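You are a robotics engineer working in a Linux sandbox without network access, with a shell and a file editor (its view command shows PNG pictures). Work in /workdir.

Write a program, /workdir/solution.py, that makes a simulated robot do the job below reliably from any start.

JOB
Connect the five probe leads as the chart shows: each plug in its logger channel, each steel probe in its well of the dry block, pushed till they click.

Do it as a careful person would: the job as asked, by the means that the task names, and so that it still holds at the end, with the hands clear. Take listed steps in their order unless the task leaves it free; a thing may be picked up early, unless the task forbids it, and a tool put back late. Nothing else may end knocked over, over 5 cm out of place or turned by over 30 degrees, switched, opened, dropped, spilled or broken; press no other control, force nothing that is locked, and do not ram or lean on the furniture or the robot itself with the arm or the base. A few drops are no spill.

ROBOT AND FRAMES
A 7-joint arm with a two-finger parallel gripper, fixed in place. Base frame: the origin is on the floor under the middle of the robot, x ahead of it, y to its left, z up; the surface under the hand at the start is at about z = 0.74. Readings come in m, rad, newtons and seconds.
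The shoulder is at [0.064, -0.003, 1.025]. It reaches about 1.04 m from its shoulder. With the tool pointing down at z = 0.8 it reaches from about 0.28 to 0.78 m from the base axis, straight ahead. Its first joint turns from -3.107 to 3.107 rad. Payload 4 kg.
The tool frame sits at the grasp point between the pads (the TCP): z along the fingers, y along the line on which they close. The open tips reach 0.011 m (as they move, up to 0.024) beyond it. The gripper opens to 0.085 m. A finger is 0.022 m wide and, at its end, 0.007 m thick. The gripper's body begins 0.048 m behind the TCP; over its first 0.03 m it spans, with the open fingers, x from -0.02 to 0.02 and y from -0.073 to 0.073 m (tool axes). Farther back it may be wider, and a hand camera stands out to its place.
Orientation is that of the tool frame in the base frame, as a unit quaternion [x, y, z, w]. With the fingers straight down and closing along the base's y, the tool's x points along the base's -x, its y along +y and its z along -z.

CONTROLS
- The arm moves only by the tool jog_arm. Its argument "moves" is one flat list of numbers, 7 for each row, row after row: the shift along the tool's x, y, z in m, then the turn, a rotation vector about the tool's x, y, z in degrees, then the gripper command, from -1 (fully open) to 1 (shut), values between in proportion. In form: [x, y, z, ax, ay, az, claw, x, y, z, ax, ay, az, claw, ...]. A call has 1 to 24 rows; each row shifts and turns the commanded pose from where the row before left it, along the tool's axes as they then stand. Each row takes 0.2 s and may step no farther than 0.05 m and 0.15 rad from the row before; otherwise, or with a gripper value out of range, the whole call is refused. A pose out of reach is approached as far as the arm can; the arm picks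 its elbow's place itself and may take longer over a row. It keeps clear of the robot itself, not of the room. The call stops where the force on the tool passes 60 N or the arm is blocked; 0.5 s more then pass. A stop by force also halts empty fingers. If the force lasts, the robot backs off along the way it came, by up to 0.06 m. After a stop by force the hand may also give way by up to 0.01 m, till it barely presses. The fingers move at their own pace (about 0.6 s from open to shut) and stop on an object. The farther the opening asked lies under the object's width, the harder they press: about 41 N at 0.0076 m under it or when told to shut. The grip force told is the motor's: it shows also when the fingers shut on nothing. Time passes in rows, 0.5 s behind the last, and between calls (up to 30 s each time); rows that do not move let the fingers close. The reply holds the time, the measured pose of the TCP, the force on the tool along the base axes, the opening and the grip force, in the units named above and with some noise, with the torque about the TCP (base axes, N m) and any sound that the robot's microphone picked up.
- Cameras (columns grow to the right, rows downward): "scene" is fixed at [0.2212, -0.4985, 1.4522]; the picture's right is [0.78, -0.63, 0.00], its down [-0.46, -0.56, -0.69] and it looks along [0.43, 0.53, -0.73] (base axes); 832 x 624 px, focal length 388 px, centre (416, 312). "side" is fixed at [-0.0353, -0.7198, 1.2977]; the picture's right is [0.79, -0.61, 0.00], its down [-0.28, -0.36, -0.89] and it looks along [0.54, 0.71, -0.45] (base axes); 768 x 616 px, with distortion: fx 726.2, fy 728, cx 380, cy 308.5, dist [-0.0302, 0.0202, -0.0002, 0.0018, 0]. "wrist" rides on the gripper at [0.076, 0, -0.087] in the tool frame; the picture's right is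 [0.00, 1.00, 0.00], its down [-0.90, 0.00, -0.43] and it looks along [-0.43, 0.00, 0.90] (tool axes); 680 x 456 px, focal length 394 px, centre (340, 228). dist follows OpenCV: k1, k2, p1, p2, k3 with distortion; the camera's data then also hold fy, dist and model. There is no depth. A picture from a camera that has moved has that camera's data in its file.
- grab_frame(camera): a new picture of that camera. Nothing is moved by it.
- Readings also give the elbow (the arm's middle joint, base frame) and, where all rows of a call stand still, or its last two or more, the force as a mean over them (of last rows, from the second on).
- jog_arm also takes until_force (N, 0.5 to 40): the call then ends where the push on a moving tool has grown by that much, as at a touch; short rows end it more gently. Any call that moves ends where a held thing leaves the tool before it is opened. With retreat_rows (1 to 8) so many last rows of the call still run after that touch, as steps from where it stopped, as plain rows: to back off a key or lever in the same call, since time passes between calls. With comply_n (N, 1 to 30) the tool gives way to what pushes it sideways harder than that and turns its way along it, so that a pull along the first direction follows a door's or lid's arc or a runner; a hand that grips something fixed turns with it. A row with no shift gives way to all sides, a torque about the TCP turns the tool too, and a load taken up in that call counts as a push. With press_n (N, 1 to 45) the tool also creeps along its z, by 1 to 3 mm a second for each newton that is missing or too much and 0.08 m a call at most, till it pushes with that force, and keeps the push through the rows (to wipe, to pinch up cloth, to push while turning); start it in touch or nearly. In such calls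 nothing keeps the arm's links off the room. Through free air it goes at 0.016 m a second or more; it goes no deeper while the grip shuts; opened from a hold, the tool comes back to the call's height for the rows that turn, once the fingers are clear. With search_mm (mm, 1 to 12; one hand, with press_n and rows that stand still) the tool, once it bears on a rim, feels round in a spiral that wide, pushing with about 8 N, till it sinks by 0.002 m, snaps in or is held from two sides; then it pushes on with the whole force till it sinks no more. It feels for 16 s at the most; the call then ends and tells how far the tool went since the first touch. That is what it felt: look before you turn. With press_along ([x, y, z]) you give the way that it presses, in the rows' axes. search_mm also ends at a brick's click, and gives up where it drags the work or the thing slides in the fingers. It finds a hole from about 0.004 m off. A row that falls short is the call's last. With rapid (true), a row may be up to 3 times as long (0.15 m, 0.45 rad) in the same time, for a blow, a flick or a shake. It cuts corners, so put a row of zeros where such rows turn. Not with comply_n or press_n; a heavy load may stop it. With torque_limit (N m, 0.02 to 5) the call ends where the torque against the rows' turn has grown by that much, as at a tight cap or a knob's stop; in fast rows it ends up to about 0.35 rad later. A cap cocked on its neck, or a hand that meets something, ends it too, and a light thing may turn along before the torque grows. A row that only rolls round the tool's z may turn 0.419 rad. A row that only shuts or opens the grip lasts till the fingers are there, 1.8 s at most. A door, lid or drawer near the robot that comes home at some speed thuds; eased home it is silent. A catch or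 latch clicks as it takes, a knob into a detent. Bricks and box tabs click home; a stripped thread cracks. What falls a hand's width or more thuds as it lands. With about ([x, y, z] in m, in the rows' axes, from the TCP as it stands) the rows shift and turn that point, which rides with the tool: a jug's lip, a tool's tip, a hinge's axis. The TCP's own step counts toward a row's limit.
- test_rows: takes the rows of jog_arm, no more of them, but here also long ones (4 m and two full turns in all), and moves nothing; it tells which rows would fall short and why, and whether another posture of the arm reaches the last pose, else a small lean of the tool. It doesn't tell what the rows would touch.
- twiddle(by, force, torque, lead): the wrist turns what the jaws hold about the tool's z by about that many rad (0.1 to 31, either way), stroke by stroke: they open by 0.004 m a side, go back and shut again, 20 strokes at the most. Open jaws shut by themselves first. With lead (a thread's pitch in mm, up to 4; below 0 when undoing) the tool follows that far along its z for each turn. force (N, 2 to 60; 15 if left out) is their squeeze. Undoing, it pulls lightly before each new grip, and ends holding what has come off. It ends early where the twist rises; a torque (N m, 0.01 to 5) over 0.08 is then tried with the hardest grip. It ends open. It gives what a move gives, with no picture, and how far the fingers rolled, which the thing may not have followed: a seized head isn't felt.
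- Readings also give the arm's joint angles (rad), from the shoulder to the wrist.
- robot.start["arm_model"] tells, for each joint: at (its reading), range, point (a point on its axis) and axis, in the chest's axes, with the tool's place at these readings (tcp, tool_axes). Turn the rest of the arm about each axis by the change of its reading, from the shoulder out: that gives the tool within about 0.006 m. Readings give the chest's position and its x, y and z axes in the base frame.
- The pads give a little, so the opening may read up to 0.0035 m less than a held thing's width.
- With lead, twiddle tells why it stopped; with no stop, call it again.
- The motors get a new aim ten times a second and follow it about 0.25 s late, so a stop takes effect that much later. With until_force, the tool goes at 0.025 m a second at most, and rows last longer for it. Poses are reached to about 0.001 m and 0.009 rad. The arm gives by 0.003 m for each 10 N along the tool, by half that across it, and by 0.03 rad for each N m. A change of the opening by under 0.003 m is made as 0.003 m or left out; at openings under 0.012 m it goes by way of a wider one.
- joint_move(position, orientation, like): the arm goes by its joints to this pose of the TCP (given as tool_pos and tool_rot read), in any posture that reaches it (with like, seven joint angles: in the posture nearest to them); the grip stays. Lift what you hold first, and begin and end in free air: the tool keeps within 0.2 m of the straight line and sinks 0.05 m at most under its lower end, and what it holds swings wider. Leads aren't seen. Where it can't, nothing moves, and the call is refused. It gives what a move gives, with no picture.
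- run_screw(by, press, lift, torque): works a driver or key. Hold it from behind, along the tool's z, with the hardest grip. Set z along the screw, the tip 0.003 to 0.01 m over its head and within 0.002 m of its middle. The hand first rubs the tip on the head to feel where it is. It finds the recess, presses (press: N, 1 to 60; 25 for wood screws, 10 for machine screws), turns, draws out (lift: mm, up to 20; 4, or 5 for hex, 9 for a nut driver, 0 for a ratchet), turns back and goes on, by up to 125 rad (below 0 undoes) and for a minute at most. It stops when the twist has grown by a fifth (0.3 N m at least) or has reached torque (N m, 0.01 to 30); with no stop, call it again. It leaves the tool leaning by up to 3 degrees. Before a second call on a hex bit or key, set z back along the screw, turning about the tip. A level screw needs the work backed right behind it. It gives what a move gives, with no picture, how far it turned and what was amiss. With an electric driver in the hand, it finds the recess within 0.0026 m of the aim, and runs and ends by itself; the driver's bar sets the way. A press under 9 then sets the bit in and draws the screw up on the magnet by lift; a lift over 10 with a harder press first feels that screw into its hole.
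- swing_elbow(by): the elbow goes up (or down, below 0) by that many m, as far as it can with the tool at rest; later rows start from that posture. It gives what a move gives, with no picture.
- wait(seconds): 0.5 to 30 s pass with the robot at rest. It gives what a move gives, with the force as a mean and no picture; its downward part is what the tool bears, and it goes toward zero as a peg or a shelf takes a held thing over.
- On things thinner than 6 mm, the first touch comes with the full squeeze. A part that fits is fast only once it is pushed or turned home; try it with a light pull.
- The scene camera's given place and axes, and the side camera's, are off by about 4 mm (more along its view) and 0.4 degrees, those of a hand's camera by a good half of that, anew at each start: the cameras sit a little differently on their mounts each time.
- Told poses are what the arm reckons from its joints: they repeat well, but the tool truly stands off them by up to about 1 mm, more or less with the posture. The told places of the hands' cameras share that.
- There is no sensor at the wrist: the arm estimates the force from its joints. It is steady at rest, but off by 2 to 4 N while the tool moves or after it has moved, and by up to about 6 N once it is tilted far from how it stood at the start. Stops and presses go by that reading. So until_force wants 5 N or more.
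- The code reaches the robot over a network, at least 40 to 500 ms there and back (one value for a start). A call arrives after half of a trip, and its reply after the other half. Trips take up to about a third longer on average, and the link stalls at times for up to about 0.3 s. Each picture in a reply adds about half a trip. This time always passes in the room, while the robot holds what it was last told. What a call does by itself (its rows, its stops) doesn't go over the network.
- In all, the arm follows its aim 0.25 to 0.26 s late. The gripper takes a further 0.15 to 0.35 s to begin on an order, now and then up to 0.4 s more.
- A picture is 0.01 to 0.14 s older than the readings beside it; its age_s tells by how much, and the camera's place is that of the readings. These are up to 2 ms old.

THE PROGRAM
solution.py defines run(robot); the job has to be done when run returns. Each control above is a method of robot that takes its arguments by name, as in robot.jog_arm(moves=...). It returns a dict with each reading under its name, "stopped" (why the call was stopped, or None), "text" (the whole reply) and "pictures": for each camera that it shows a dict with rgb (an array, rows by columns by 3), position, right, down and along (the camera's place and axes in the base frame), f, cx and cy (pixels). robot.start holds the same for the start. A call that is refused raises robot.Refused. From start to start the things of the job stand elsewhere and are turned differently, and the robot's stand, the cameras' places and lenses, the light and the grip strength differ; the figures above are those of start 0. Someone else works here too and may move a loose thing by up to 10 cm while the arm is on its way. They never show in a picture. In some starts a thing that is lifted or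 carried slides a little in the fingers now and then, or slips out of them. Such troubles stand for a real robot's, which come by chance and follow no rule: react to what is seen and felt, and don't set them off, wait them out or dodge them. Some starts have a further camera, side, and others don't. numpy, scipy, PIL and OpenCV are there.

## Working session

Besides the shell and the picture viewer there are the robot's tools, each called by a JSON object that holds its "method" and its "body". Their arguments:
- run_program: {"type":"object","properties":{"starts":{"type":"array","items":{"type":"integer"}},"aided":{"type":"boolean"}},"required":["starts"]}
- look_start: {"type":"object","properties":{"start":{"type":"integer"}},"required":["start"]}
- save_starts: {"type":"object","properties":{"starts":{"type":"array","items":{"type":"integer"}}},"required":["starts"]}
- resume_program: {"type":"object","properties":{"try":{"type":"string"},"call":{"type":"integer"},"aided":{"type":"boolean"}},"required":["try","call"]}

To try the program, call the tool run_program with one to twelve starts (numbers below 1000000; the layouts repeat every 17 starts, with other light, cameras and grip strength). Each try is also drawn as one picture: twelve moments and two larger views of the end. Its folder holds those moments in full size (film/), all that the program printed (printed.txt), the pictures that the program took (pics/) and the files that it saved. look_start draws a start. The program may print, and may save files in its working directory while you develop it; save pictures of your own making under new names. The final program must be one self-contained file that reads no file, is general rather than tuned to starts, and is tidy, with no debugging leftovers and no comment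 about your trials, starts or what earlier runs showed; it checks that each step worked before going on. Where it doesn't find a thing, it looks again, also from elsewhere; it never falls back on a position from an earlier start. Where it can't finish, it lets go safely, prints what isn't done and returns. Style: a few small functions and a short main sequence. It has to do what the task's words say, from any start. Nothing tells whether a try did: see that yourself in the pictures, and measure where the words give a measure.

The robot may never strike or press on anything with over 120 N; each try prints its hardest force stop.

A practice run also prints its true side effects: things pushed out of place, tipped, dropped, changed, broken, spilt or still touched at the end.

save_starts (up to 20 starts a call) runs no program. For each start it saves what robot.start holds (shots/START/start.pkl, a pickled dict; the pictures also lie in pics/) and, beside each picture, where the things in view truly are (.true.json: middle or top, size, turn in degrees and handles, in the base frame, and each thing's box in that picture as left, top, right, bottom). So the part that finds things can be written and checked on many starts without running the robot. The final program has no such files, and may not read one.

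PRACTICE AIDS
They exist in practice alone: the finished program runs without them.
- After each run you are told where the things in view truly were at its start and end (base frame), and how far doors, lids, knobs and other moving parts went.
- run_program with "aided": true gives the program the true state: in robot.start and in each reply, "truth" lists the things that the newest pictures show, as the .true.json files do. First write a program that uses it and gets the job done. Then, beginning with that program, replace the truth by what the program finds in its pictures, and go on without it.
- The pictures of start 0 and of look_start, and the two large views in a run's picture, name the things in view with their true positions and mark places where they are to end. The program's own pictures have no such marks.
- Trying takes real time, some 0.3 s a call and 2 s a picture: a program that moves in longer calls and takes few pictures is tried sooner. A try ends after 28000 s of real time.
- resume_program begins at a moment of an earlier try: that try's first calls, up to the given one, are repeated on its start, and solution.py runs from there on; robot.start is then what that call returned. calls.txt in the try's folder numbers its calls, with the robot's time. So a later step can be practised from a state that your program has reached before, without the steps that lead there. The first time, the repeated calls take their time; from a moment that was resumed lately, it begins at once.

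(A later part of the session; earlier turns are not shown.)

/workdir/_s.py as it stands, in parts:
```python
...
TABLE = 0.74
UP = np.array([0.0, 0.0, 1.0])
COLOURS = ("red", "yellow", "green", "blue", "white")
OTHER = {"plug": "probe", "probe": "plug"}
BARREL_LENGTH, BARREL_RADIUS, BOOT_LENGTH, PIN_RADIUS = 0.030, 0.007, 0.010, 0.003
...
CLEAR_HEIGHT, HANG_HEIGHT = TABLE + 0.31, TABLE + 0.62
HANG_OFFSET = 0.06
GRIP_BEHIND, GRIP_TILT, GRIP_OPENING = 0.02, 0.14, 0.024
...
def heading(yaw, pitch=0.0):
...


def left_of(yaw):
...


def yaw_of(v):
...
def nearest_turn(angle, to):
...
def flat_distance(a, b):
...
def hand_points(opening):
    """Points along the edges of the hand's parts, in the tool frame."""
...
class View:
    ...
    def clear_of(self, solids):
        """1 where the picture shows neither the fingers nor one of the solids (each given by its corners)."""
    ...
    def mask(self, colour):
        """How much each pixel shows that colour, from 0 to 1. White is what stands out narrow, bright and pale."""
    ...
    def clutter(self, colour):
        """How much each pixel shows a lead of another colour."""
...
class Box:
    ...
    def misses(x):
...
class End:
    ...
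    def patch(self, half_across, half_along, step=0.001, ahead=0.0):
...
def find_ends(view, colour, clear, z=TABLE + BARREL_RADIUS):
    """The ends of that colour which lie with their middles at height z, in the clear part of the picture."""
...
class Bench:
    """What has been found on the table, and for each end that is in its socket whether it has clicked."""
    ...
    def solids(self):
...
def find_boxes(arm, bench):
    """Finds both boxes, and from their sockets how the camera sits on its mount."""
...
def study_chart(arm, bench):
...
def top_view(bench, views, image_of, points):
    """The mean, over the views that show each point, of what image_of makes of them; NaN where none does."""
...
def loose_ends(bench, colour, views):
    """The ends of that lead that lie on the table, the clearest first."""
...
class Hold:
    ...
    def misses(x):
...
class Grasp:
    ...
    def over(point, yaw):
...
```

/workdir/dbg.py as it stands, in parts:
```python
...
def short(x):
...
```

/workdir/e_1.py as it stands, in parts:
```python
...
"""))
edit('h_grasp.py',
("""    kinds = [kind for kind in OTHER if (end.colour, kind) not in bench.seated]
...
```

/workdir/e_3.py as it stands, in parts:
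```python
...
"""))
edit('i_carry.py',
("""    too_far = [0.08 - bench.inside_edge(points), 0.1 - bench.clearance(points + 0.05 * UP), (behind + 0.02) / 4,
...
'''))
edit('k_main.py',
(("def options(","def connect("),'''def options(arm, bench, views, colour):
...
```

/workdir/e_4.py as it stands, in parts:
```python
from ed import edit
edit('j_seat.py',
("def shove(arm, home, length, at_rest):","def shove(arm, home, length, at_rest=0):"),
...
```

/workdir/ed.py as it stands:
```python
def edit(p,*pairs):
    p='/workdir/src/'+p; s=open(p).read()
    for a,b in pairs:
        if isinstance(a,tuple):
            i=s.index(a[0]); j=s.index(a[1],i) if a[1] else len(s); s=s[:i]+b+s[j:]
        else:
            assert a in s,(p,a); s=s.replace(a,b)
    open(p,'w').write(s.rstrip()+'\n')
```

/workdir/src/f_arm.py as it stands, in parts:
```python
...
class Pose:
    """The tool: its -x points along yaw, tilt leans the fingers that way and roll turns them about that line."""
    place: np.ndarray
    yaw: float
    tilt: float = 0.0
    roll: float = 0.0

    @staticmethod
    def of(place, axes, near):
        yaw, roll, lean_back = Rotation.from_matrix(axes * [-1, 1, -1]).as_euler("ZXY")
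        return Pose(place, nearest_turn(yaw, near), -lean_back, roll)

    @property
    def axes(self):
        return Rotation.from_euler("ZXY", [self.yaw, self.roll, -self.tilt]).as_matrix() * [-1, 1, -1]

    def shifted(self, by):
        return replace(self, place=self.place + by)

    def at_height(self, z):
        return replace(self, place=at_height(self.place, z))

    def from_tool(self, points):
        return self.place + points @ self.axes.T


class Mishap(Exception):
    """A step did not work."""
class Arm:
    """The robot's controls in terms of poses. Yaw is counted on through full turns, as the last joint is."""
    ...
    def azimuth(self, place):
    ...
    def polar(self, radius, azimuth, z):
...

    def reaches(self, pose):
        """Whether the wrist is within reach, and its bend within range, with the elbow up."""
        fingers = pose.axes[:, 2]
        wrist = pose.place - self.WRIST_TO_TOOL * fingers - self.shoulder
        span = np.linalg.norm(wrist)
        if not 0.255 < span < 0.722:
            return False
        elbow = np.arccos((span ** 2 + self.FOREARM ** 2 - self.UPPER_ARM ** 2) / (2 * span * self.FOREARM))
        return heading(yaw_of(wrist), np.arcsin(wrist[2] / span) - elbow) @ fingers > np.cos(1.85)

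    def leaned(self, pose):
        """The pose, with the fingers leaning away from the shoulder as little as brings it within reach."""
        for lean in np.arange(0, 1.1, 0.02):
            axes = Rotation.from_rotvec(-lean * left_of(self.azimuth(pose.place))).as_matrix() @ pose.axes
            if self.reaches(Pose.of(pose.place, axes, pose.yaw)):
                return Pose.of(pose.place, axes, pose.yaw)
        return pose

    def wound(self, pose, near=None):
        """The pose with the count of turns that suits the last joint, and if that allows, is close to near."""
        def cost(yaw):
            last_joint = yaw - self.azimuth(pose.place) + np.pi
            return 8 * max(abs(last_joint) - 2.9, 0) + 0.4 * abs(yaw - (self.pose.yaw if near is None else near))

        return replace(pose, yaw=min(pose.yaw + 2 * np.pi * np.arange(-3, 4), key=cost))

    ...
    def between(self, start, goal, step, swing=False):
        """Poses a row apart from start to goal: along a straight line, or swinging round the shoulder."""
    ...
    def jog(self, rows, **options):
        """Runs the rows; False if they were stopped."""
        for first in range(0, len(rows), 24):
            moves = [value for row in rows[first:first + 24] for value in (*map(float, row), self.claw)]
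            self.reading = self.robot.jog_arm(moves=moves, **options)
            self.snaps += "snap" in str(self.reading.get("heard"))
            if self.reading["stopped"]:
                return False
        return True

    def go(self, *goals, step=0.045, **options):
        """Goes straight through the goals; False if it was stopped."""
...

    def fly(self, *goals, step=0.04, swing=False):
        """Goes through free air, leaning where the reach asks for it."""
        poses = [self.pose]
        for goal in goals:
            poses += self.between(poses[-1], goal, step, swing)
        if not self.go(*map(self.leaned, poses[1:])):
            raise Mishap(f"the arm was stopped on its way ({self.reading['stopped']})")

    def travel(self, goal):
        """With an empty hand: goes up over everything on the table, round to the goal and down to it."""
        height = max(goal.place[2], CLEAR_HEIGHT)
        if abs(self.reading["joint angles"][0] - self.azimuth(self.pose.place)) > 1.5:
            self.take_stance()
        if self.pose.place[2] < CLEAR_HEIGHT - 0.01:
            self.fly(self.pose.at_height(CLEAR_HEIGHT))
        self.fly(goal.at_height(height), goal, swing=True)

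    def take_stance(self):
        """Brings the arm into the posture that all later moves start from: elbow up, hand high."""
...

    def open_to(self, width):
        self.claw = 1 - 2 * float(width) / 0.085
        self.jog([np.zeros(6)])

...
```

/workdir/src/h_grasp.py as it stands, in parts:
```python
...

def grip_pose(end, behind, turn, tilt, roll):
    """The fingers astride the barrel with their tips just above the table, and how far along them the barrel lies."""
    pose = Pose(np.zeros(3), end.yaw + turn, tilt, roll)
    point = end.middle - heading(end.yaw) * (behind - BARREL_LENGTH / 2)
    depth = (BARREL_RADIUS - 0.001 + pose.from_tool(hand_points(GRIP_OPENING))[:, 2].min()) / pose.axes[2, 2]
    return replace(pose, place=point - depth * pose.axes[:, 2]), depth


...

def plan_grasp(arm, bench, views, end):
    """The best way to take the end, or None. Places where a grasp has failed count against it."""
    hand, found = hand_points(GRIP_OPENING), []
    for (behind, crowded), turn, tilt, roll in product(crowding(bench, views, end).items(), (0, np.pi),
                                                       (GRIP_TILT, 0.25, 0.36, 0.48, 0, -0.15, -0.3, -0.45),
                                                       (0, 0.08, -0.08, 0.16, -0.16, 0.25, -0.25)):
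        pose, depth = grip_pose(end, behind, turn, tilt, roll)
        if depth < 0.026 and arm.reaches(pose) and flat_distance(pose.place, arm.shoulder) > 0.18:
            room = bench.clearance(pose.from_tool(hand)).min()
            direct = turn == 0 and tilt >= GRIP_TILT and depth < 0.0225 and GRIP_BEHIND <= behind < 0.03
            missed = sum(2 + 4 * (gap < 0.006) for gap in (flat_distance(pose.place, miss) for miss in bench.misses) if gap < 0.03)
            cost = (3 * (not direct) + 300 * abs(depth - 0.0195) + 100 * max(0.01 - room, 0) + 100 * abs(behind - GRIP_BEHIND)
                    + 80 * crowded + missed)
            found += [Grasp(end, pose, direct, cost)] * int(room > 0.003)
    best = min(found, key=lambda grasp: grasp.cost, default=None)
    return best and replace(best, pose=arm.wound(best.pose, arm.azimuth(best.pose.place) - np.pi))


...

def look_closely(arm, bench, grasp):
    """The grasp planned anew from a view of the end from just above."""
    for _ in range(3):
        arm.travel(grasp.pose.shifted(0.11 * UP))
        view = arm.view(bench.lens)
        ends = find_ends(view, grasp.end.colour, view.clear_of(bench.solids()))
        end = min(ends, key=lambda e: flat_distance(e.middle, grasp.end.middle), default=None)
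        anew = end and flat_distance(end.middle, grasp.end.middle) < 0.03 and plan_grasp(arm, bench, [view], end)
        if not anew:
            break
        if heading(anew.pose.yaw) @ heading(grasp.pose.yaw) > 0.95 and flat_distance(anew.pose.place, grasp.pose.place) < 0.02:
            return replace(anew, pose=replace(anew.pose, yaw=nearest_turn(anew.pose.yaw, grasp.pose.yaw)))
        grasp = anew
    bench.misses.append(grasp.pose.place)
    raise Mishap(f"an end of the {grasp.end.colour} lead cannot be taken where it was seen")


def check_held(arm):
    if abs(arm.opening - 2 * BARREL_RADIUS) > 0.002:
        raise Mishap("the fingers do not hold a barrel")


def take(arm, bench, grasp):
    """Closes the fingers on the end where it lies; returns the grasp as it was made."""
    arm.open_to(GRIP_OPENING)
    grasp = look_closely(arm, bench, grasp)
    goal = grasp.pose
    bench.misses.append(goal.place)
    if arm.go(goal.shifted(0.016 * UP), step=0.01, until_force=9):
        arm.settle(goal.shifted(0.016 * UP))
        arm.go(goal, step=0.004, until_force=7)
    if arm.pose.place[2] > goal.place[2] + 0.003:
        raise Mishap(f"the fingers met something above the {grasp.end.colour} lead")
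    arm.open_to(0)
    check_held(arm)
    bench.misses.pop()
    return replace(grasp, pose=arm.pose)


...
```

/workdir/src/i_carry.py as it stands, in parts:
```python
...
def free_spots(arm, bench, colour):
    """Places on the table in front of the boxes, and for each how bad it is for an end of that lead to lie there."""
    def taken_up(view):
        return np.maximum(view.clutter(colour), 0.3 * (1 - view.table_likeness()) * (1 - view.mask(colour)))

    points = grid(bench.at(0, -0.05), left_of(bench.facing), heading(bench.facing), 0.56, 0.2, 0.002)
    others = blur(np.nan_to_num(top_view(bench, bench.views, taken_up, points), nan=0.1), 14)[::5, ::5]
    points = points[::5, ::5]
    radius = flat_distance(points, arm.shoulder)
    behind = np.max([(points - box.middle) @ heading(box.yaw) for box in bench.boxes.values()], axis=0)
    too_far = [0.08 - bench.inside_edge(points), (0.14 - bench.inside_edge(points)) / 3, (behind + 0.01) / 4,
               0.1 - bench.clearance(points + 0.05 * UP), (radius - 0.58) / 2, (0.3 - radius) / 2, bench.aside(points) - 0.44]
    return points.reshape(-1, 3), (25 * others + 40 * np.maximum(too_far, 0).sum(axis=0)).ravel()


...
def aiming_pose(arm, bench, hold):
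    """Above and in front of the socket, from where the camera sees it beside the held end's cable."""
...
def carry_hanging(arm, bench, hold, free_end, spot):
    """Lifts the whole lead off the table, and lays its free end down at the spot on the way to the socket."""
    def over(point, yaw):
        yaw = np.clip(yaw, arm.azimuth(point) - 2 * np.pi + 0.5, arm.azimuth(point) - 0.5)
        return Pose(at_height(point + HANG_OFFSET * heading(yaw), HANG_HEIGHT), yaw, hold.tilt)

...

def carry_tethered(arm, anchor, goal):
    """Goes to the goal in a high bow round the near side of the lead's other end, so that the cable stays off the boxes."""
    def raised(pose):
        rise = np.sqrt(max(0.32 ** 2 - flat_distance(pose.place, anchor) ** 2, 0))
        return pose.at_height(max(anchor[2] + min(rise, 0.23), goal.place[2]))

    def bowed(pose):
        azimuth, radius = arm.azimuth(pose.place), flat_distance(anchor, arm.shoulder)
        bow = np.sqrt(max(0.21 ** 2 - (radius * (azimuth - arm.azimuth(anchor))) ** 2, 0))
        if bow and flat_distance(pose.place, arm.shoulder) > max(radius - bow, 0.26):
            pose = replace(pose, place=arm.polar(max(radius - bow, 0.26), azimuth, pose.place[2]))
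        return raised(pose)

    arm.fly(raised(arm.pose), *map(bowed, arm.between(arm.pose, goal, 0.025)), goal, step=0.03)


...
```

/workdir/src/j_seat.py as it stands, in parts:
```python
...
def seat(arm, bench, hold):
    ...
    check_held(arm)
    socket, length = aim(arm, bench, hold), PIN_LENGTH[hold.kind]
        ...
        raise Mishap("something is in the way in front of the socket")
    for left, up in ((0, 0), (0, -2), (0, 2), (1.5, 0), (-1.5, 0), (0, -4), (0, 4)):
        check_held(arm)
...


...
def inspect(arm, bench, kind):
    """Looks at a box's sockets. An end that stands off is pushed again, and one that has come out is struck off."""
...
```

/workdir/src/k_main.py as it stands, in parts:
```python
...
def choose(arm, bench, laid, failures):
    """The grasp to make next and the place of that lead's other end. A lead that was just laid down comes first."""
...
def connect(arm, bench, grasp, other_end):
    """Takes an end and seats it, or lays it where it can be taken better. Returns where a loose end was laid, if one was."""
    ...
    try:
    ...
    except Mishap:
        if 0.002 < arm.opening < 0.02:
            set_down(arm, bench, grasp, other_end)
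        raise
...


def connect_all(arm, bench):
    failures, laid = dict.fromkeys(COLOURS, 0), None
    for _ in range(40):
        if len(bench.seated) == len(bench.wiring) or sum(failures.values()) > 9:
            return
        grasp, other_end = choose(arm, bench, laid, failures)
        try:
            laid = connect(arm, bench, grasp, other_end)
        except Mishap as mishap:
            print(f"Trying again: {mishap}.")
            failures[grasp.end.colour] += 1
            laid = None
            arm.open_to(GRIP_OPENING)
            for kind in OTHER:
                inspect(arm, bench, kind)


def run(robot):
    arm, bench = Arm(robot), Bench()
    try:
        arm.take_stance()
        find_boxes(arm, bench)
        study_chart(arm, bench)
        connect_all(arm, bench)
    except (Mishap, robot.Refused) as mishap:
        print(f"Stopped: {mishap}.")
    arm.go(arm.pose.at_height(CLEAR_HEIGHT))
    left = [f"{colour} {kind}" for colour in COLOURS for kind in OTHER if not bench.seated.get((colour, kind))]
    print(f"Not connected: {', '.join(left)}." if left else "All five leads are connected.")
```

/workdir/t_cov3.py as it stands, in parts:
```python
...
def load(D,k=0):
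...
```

```bash
cd /workdir && cat > e_5.py <<'EOF'
from ed import edit
edit('f_arm.py',
(("    def reaches(","    def wound("),'''    def reaches(self, pose):
        """Whether the arm reaches the pose with the elbow up and ahead of the shoulder, which might else flip over."""
        fingers = pose.axes[:, 2]
        wrist = pose.place - self.WRIST_TO_TOOL * fingers - self.shoulder
        span = np.linalg.norm(wrist)
        if not 0.255 < span < 0.722:
            return False
        upper, fore = (np.arccos((span ** 2 + near ** 2 - far ** 2) / (2 * span * near))
                       for near, far in permutations((self.UPPER_ARM, self.FOREARM)))
        rise = np.arcsin(wrist[2] / span)
        return rise + upper < np.pi / 2 - 0.1 and heading(yaw_of(wrist), rise - fore) @ fingers > np.cos(1.85)

    def leaned(self, pose):
        """The pose, with the fingers leaning from or to the shoulder as little as brings it within reach."""
        for lean in sorted(np.arange(-25, 55) * 0.02, key=abs):
            axes = Rotation.from_rotvec(-lean * left_of(self.azimuth(pose.place))).as_matrix() @ pose.axes
            if self.reaches(Pose.of(pose.place, axes, pose.yaw)):
                return Pose.of(pose.place, axes, pose.yaw)
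        return pose

'''),
('''        """Runs the rows; False if they were stopped."""''','''        """Runs the rows; False if they were stopped or fell short."""'''),
("""            if self.reading["stopped"]:
""","""            if self.reading["stopped"] or "out of reach" in self.reading["text"]:
"""),
(("    def fly(","    def travel("),'''    def fly(self, *goals, step=0.04, swing=False):
        """Goes through free air, leaning where the reach asks for it."""
        for _ in range(2):
            poses = [self.pose]
            for goal in goals:
                poses += self.between(poses[-1], goal, step, swing)
            if self.go(*map(self.leaned, poses[1:])):
                return
            if self.reading["stopped"]:
                break
            with suppress(self.robot.Refused):
                self.reading = self.robot.swing_elbow(by=0.3)
            goals = goals[np.argmin([np.linalg.norm(goal.place - self.pose.place) for goal in goals]):]
        raise Mishap(f"the arm did not get through ({self.reading['stopped'] or 'out of reach'})")

'''),
("""    def open_to(""",'''    @property
    def holding(self):
        return self.claw > 0.9 and self.opening > 0.002

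    def release(self):
        """Opens the fingers, after lowering what they hold till it bears."""
        if self.holding:
            self.go(self.pose.at_height(TABLE + 0.026), step=0.01, until_force=7)
        self.open_to(GRIP_OPENING)

    def open_to('''))
edit('h_grasp.py',
(("def grip_pose(","def plan_grasp("),'''def grip_pose(end, behind, left, turn, tilt, roll):
    """The fingers astride the barrel with their tips just above the table, and how far along them the barrel lies."""
    pose = Pose(np.zeros(3), end.yaw + turn, tilt, roll)
    point = end.middle - heading(end.yaw) * (behind - BARREL_LENGTH / 2) + left * left_of(end.yaw)
    depth = (BARREL_RADIUS - 0.001 + pose.from_tool(hand_points(GRIP_OPENING))[:, 2].min()) / pose.axes[2, 2]
    return replace(pose, place=point - depth * pose.axes[:, 2]), depth


def crowding(bench, views, end):
    """For places back from the barrel's front: the best sideways shift, and how much of the fingers' room is then taken up."""
    points, lefts = end.patch(0.025, 0.03), np.arange(-25, 26)
    others, own = (np.nan_to_num(top_view(bench, views, image_of, points))
                   for image_of in (lambda view: view.clutter(end.colour), lambda view: view.mask(end.colour)))
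    taken = np.maximum(others, own * (np.abs(lefts) > 12))
    for behind in (20, 25, 11, 4, 31):
        crowded, left = min((taken[33 - behind:58 - behind, np.abs(np.abs(lefts - left) - 15.5) < 7].mean() + 0.002 * abs(left), left)
                            for left in range(-3, 4))
        yield behind / 1000, left / 1000, crowded


'''),
("""    for (behind, crowded), turn, tilt, roll in product(crowding(bench, views, end).items(), (0, np.pi),
                                                       (GRIP_TILT, 0.25, 0.36, 0.48, 0, -0.15, -0.3, -0.45),
                                                       (0, 0.08, -0.08, 0.16, -0.16, 0.25, -0.25)):
        pose, depth = grip_pose(end, behind, turn, tilt, roll)
""","""    for (behind, left, crowded), turn, tilt, roll in product(crowding(bench, views, end), (0, np.pi),
                                                             (GRIP_TILT, 0.25, 0.36, 0.48, 0, -0.15, -0.3, -0.45),
                                                             (0, 0.08, -0.08, 0.16, -0.16, 0.25, -0.25)):
        pose, depth = grip_pose(end, behind, left, turn, tilt, roll)
"""),
(("def look_closely(","def check_held("),'''def look_closely(arm, bench, grasp):
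    """The grasp planned anew from a view of the end from just above; from farther ahead if something hides it."""
    ahead = 0
    for _ in range(4):
        arm.travel(grasp.pose.shifted((0.11 + ahead) * UP + ahead * heading(grasp.pose.yaw)))
        view = arm.view(bench.lens)
        ends = find_ends(view, grasp.end.colour, view.clear_of(bench.solids()))
        end = min(ends, key=lambda e: flat_distance(e.middle, grasp.end.middle), default=None)
        anew = end and flat_distance(end.middle, grasp.end.middle) < 0.03 and plan_grasp(arm, bench, [view], end)
        if not anew and ahead:
            break
        if not anew:
            ahead = 0.03
        elif heading(anew.pose.yaw) @ heading(grasp.pose.yaw) > 0.95 and flat_distance(anew.pose.place, grasp.pose.place) < 0.02:
            return replace(anew, pose=replace(anew.pose, yaw=nearest_turn(anew.pose.yaw, grasp.pose.yaw)))
        else:
            grasp = anew
    bench.misses.append(grasp.pose.place)
    raise Mishap(f"an end of the {grasp.end.colour} lead cannot be taken where it was seen")


'''),
("""    if arm.go(goal.shifted(0.016 * UP), step=0.01, until_force=9):
""","""    if arm.go(goal.shifted(0.1 * UP), goal.shifted(0.016 * UP), step=0.01, until_force=9):
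"""),
("""        raise Mishap(f"the fingers met something above the {grasp.end.colour} lead")
""","""        raise Mishap(f"the fingers did not get down to the {grasp.end.colour} lead")
"""))
edit('j_seat.py',
("((0, 0), (0, -2), (0, 2), (1.5, 0), (-1.5, 0), (0, -4), (0, 4))","((0, 0), (1.4, -0.8), (-1.4, -0.8), (0, 1.7), (0, -3), (2.8, 0.5), (-2.8, 0.5), (0, 3.7))"))
edit('k_main.py',
("        if 0.002 < arm.opening < 0.02:\n","        if arm.holding:\n"),
(("def connect_all(",None),'''def connect_all(arm, bench):
    """Seats one end after the other. After a mishap it lets go, looks at both boxes and starts afresh."""
    failures, laid, upset = Counter(), None, False
    for _ in range(45):
        colour = None
        try:
            if upset:
                arm.release()
                for kind in OTHER:
                    inspect(arm, bench, kind)
            if len(bench.seated) == len(bench.wiring):
                return
            grasp, other_end = choose(arm, bench, laid, failures)
            colour = grasp.end.colour
            laid, upset = connect(arm, bench, grasp, other_end), False
        except Mishap as mishap:
            failures[colour] += 1
            if failures[None] > 3 or failures.total() > 14:
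                raise
            print(f"Trying again: {mishap}.")
            laid, upset = None, True


def run(robot):
    arm, bench = Arm(robot), Bench()
    try:
        arm.take_stance()
        find_boxes(arm, bench)
        study_chart(arm, bench)
        connect_all(arm, bench)
    except (Mishap, robot.Refused) as mishap:
        print(f"Stopped: {mishap}.")
    arm.release()
    arm.go(arm.pose.at_height(max(arm.pose.place[2], CLEAR_HEIGHT)))
    left = [f"{colour} {kind}" for colour in COLOURS for kind in OTHER if not bench.seated.get((colour, kind))]
    print(f"Not connected: {', '.join(left)}." if left else "All five leads are connected.")
'''))
EOF
python3 e_5.py; python3 --version; cat > t_lean.py <<'EOF'
from t_cov3 import *
import time
b,st=load('runs/023_start13',6)
arm=Arm.__new__(Arm); arm.shoulder=st['shoulder']; arm.reading={'tool_pos':[0.4,0,1.05],'tool_rot':[0,1,0,0],'joint angles':[0,0,0,0,0,0,3.0]}
for z in(0.8,0.86,0.92,1.0,1.05,1.12,1.25,1.36):
    print(z,[ (round(arm.leaned(Pose(arm.polar(r,0,z),0,0.14)).tilt,2),arm.reaches(arm.leaned(Pose(arm.polar(r,0,z),0,0.14)))*1) for r in(0.2,0.26,0.3,0.34,0.4,0.6,0.7)])
t=time.time()
for c in COLOURS:
    for e in loose_ends(b,c,b.views)[:2]:
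        print(c,e.middle,[(x,y,round(float(z),3)) for x,y,z in crowding(b,b.views,e)]); plan_grasp(arm,b,b.views,e)
print(time.time()-t)
EOF
python3 t_lean.py | sed -E 's/np\.(float|int)64\(([^)]*)\)/\2/g'
```

```text
Python 3.13.15
0.8 [(-0.14, 1), (0.06, 1), (0.14, 1), (0.14, 1), (0.14, 1), (0.14, 1), (0.14, 1)]
0.86 [(-0.04, 1), (0.14, 1), (0.14, 1), (0.14, 1), (0.14, 1), (0.14, 1), (0.14, 1)]
0.92 [(-0.22, 1), (-0.04, 1), (0.08, 1), (0.14, 1), (0.14, 1), (0.14, 1), (0.14, 1)]
1.0 [(0.14, 0), (-0.22, 1), (-0.1, 1), (0.04, 1), (0.14, 1), (0.14, 1), (0.14, 1)]
1.05 [(0.14, 0), (-0.28, 1), (-0.16, 1), (-0.02, 1), (0.14, 1), (0.14, 1), (0.2, 1)]
1.12 [(0.14, 0), (-0.32, 1), (-0.2, 1), (-0.06, 1), (0.14, 1), (0.14, 1), (0.32, 1)]
1.25 [(0.14, 0), (0.14, 0), (0.14, 0), (0.14, 0), (0.14, 1), (0.34, 1), (0.58, 1)]
1.36 [(0.14, 0), (0.14, 0), (0.14, 0), (0.14, 0), (0.14, 0), (0.62, 1), (0.84, 1)]
green [0.3581 0.3161 0.747 ] [(0.02, 0.0, 0.009), (0.025, 0.0, 0.008), (0.011, 0.003, 0.016), (0.004, 0.003, 0.02), (0.031, 0.0, 0.007)]
green [0.36   0.3559 0.747 ] [(0.02, 0.0, 0.008), (0.025, 0.0, 0.007), (0.011, -0.003, 0.014), (0.004, -0.003, 0.016), (0.031, 0.0, 0.007)]
blue [ 0.3514 -0.4211  0.747 ] [(0.02, 0.003, 0.037), (0.025, 0.003, 0.031), (0.011, 0.003, 0.036), (0.004, 0.003, 0.027), (0.031, 0.003, 0.027)]
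blue [ 0.3524 -0.3946  0.747 ] [(0.02, -0.003, 0.039), (0.025, -0.003, 0.032), (0.011, -0.003, 0.059), (0.004, -0.003, 0.054), (0.031, -0.003, 0.027)]
white [0.3669 0.2192 0.747 ] [(0.02, 0.0, 0.0), (0.025, 0.0, 0.0), (0.011, 0.0, 0.0), (0.004, 0.0, 0.0), (0.031, 0.0, 0.0)]
white [0.3447 0.1868 0.747 ] [(0.02, 0.0, 0.0), (0.025, 0.0, 0.0), (0.011, 0.0, 0.0), (0.004, 0.0, 0.0), (0.031, 0.0, 0.0)]
3.2234787940979004
```

```bash
cd /workdir && cat > e_6.py <<'EOF'
from ed import edit
edit('f_arm.py',
(("    def reaches(","    def wound("),'''    def strain(self, pose):
        """Infinite out of reach with the elbow up; else how near the upper arm is to upright, where it may flip over."""
        fingers = pose.axes[:, 2]
        wrist = pose.place - self.WRIST_TO_TOOL * fingers - self.shoulder
        span = np.linalg.norm(wrist)
        if not 0.255 < span < 0.722:
            return np.inf
        upper, fore = (np.arccos((span ** 2 + near ** 2 - far ** 2) / (2 * span * near))
                       for near, far in permutations((self.UPPER_ARM, self.FOREARM)))
        rise = np.arcsin(wrist[2] / span)
        return max(rise + upper - 1.47, 0) if heading(yaw_of(wrist), rise - fore) @ fingers > np.cos(1.85) else np.inf

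    def leaned(self, pose):
        """The pose, with the fingers leaning from or to the shoulder as little as takes the strain off the arm."""
        best, least = pose, np.inf
        for lean in sorted(np.arange(-20, 55) * 0.02, key=abs):
            if abs(lean) >= least:
                break
            turn = Rotation.from_rotvec(-lean * left_of(self.azimuth(pose.place))).as_matrix()
            leaning = Pose.of(pose.place, turn @ pose.axes, pose.yaw)
            cost = abs(lean) + 8 * self.strain(leaning)
            if cost < least:
                best, least = leaning, cost
        return best

'''))
edit('h_grasp.py',("arm.reaches(pose)","not arm.strain(pose)"))
edit('i_carry.py',
("(0.3 - radius) / 2","(0.37 - radius) / 3"),
(("    def over(point, yaw):","def carry_tethered("),'''    def over(point):
        yaw = np.clip(goal.yaw, arm.azimuth(point) - 2 * np.pi + 0.6, arm.azimuth(point) - 0.6)
        place = point + HANG_OFFSET * heading(yaw)
        return Pose(arm.polar(max(flat_distance(place, arm.shoulder), 0.41), arm.azimuth(place), HANG_HEIGHT), yaw, hold.tilt)

    goal = aiming_pose(arm, bench, hold)
    arm.fly(arm.pose.at_height(TABLE + 0.2), over(free_end), step=0.03)
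    check_held(arm)
    arm.fly(over(spot), step=0.015, swing=True)
    check_held(arm)
    arm.fly(over(spot).shifted(-0.15 * UP), step=0.015)
    check_held(arm)
    arm.fly(goal, step=0.025)


'''))
EOF
python3 e_6.py; grep -n "reaches" src/*.py; sed -i 's/arm.reaches(arm.leaned(Pose(arm.polar(r,0,z),0,0.14)))\*1/round(arm.strain(arm.leaned(Pose(arm.polar(r,0,z),0,0.14))),2)/' t_lean.py; python3 t_lean.py | sed -E 's/np\.(float|int)64\(([^)]*)\)/\2/g' | head -8
```

```text
src/g_hold.py:24:    """How clearly two edges, a pin's width apart, show where only a probe's pin reaches."""
0.8 [(-0.14, 0), (0.06, 0), (0.14, 0), (0.14, 0), (0.14, 0), (0.14, 0), (0.14, 0)]
0.86 [(-0.04, 0), (0.14, 0), (0.14, 0), (0.14, 0), (0.14, 0), (0.14, 0), (0.14, 0)]
0.92 [(-0.22, 0), (-0.04, 0), (0.08, 0), (0.14, 0), (0.14, 0), (0.14, 0), (0.14, 0)]
1.0 [(-0.26, 0.1), (-0.22, 0), (-0.1, 0), (0.04, 0), (0.14, 0), (0.14, 0), (0.14, 0)]
1.05 [(-0.26, 0.15), (-0.26, 0.01), (-0.16, 0), (-0.02, 0), (0.14, 0), (0.14, 0), (0.2, 0)]
1.12 [(-0.26, 0.18), (-0.26, 0.04), (-0.18, 0.0), (-0.06, 0), (0.14, 0), (0.14, 0), (0.32, 0)]
1.25 [(0.16, 0.43), (0.12, 0.26), (0.1, 0.16), (0.1, 0.06), (0.14, 0), (0.34, 0), (0.58, 0)]
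1.36 [(0.52, 0.53), (0.46, 0.37), (0.44, 0.28), (0.42, 0.17), (0.42, 0.03), (0.62, 0), (0.84, 0)]
```

```bash
cd /workdir && ls && wc -l src/*.py
```

```text
S.py
_s.py
build.py
cal.pkl
collect.py
data.py
dbg.py
e_1.py
e_2.py
e_3.py
e_4.py
e_5.py
e_6.py
ed.py
endm.py
exp
geo.py
kind.pkl
last.sh
lg.sh
lib0.py
mkres.py
mont.py
mounts.pkl
ov.py
pics
pm.py
pv.py
runs
shots
sol018.py
sol023.py
solution.py
src
start0
sumr.sh
t_box.py
t_cal.py
t_chart.py
t_chart2.py
t_col.py
t_cov.py
t_cov2.py
t_cov3.py
t_crop.py
t_depth.py
t_drape.py
t_end.py
t_gap.py
t_hold.py
t_kind.py
t_kind2.py
t_kind3.py
t_kind4.py
t_kind5.py
t_land.py
t_lean.py
t_miss.py
t_pin.py
t_push.py
t_push2.py
t_roll.py
t_seat.py
t_sym.py
t_top.py
t_x.py
v
x1.py
x2.py
x3.py
xlib.py
  100 src/a_base.py
   27 src/a_hand.py
  110 src/b_view.py
  147 src/c_boxes.py
   75 src/d_ends.py
   74 src/e_chart.py
  183 src/f_arm.py
  157 src/g_bench.py
   60 src/g_hold.py
  116 src/h_grasp.py
   78 src/i_carry.py
  183 src/j_seat.py
   99 src/k_main.py
 1409 total
```

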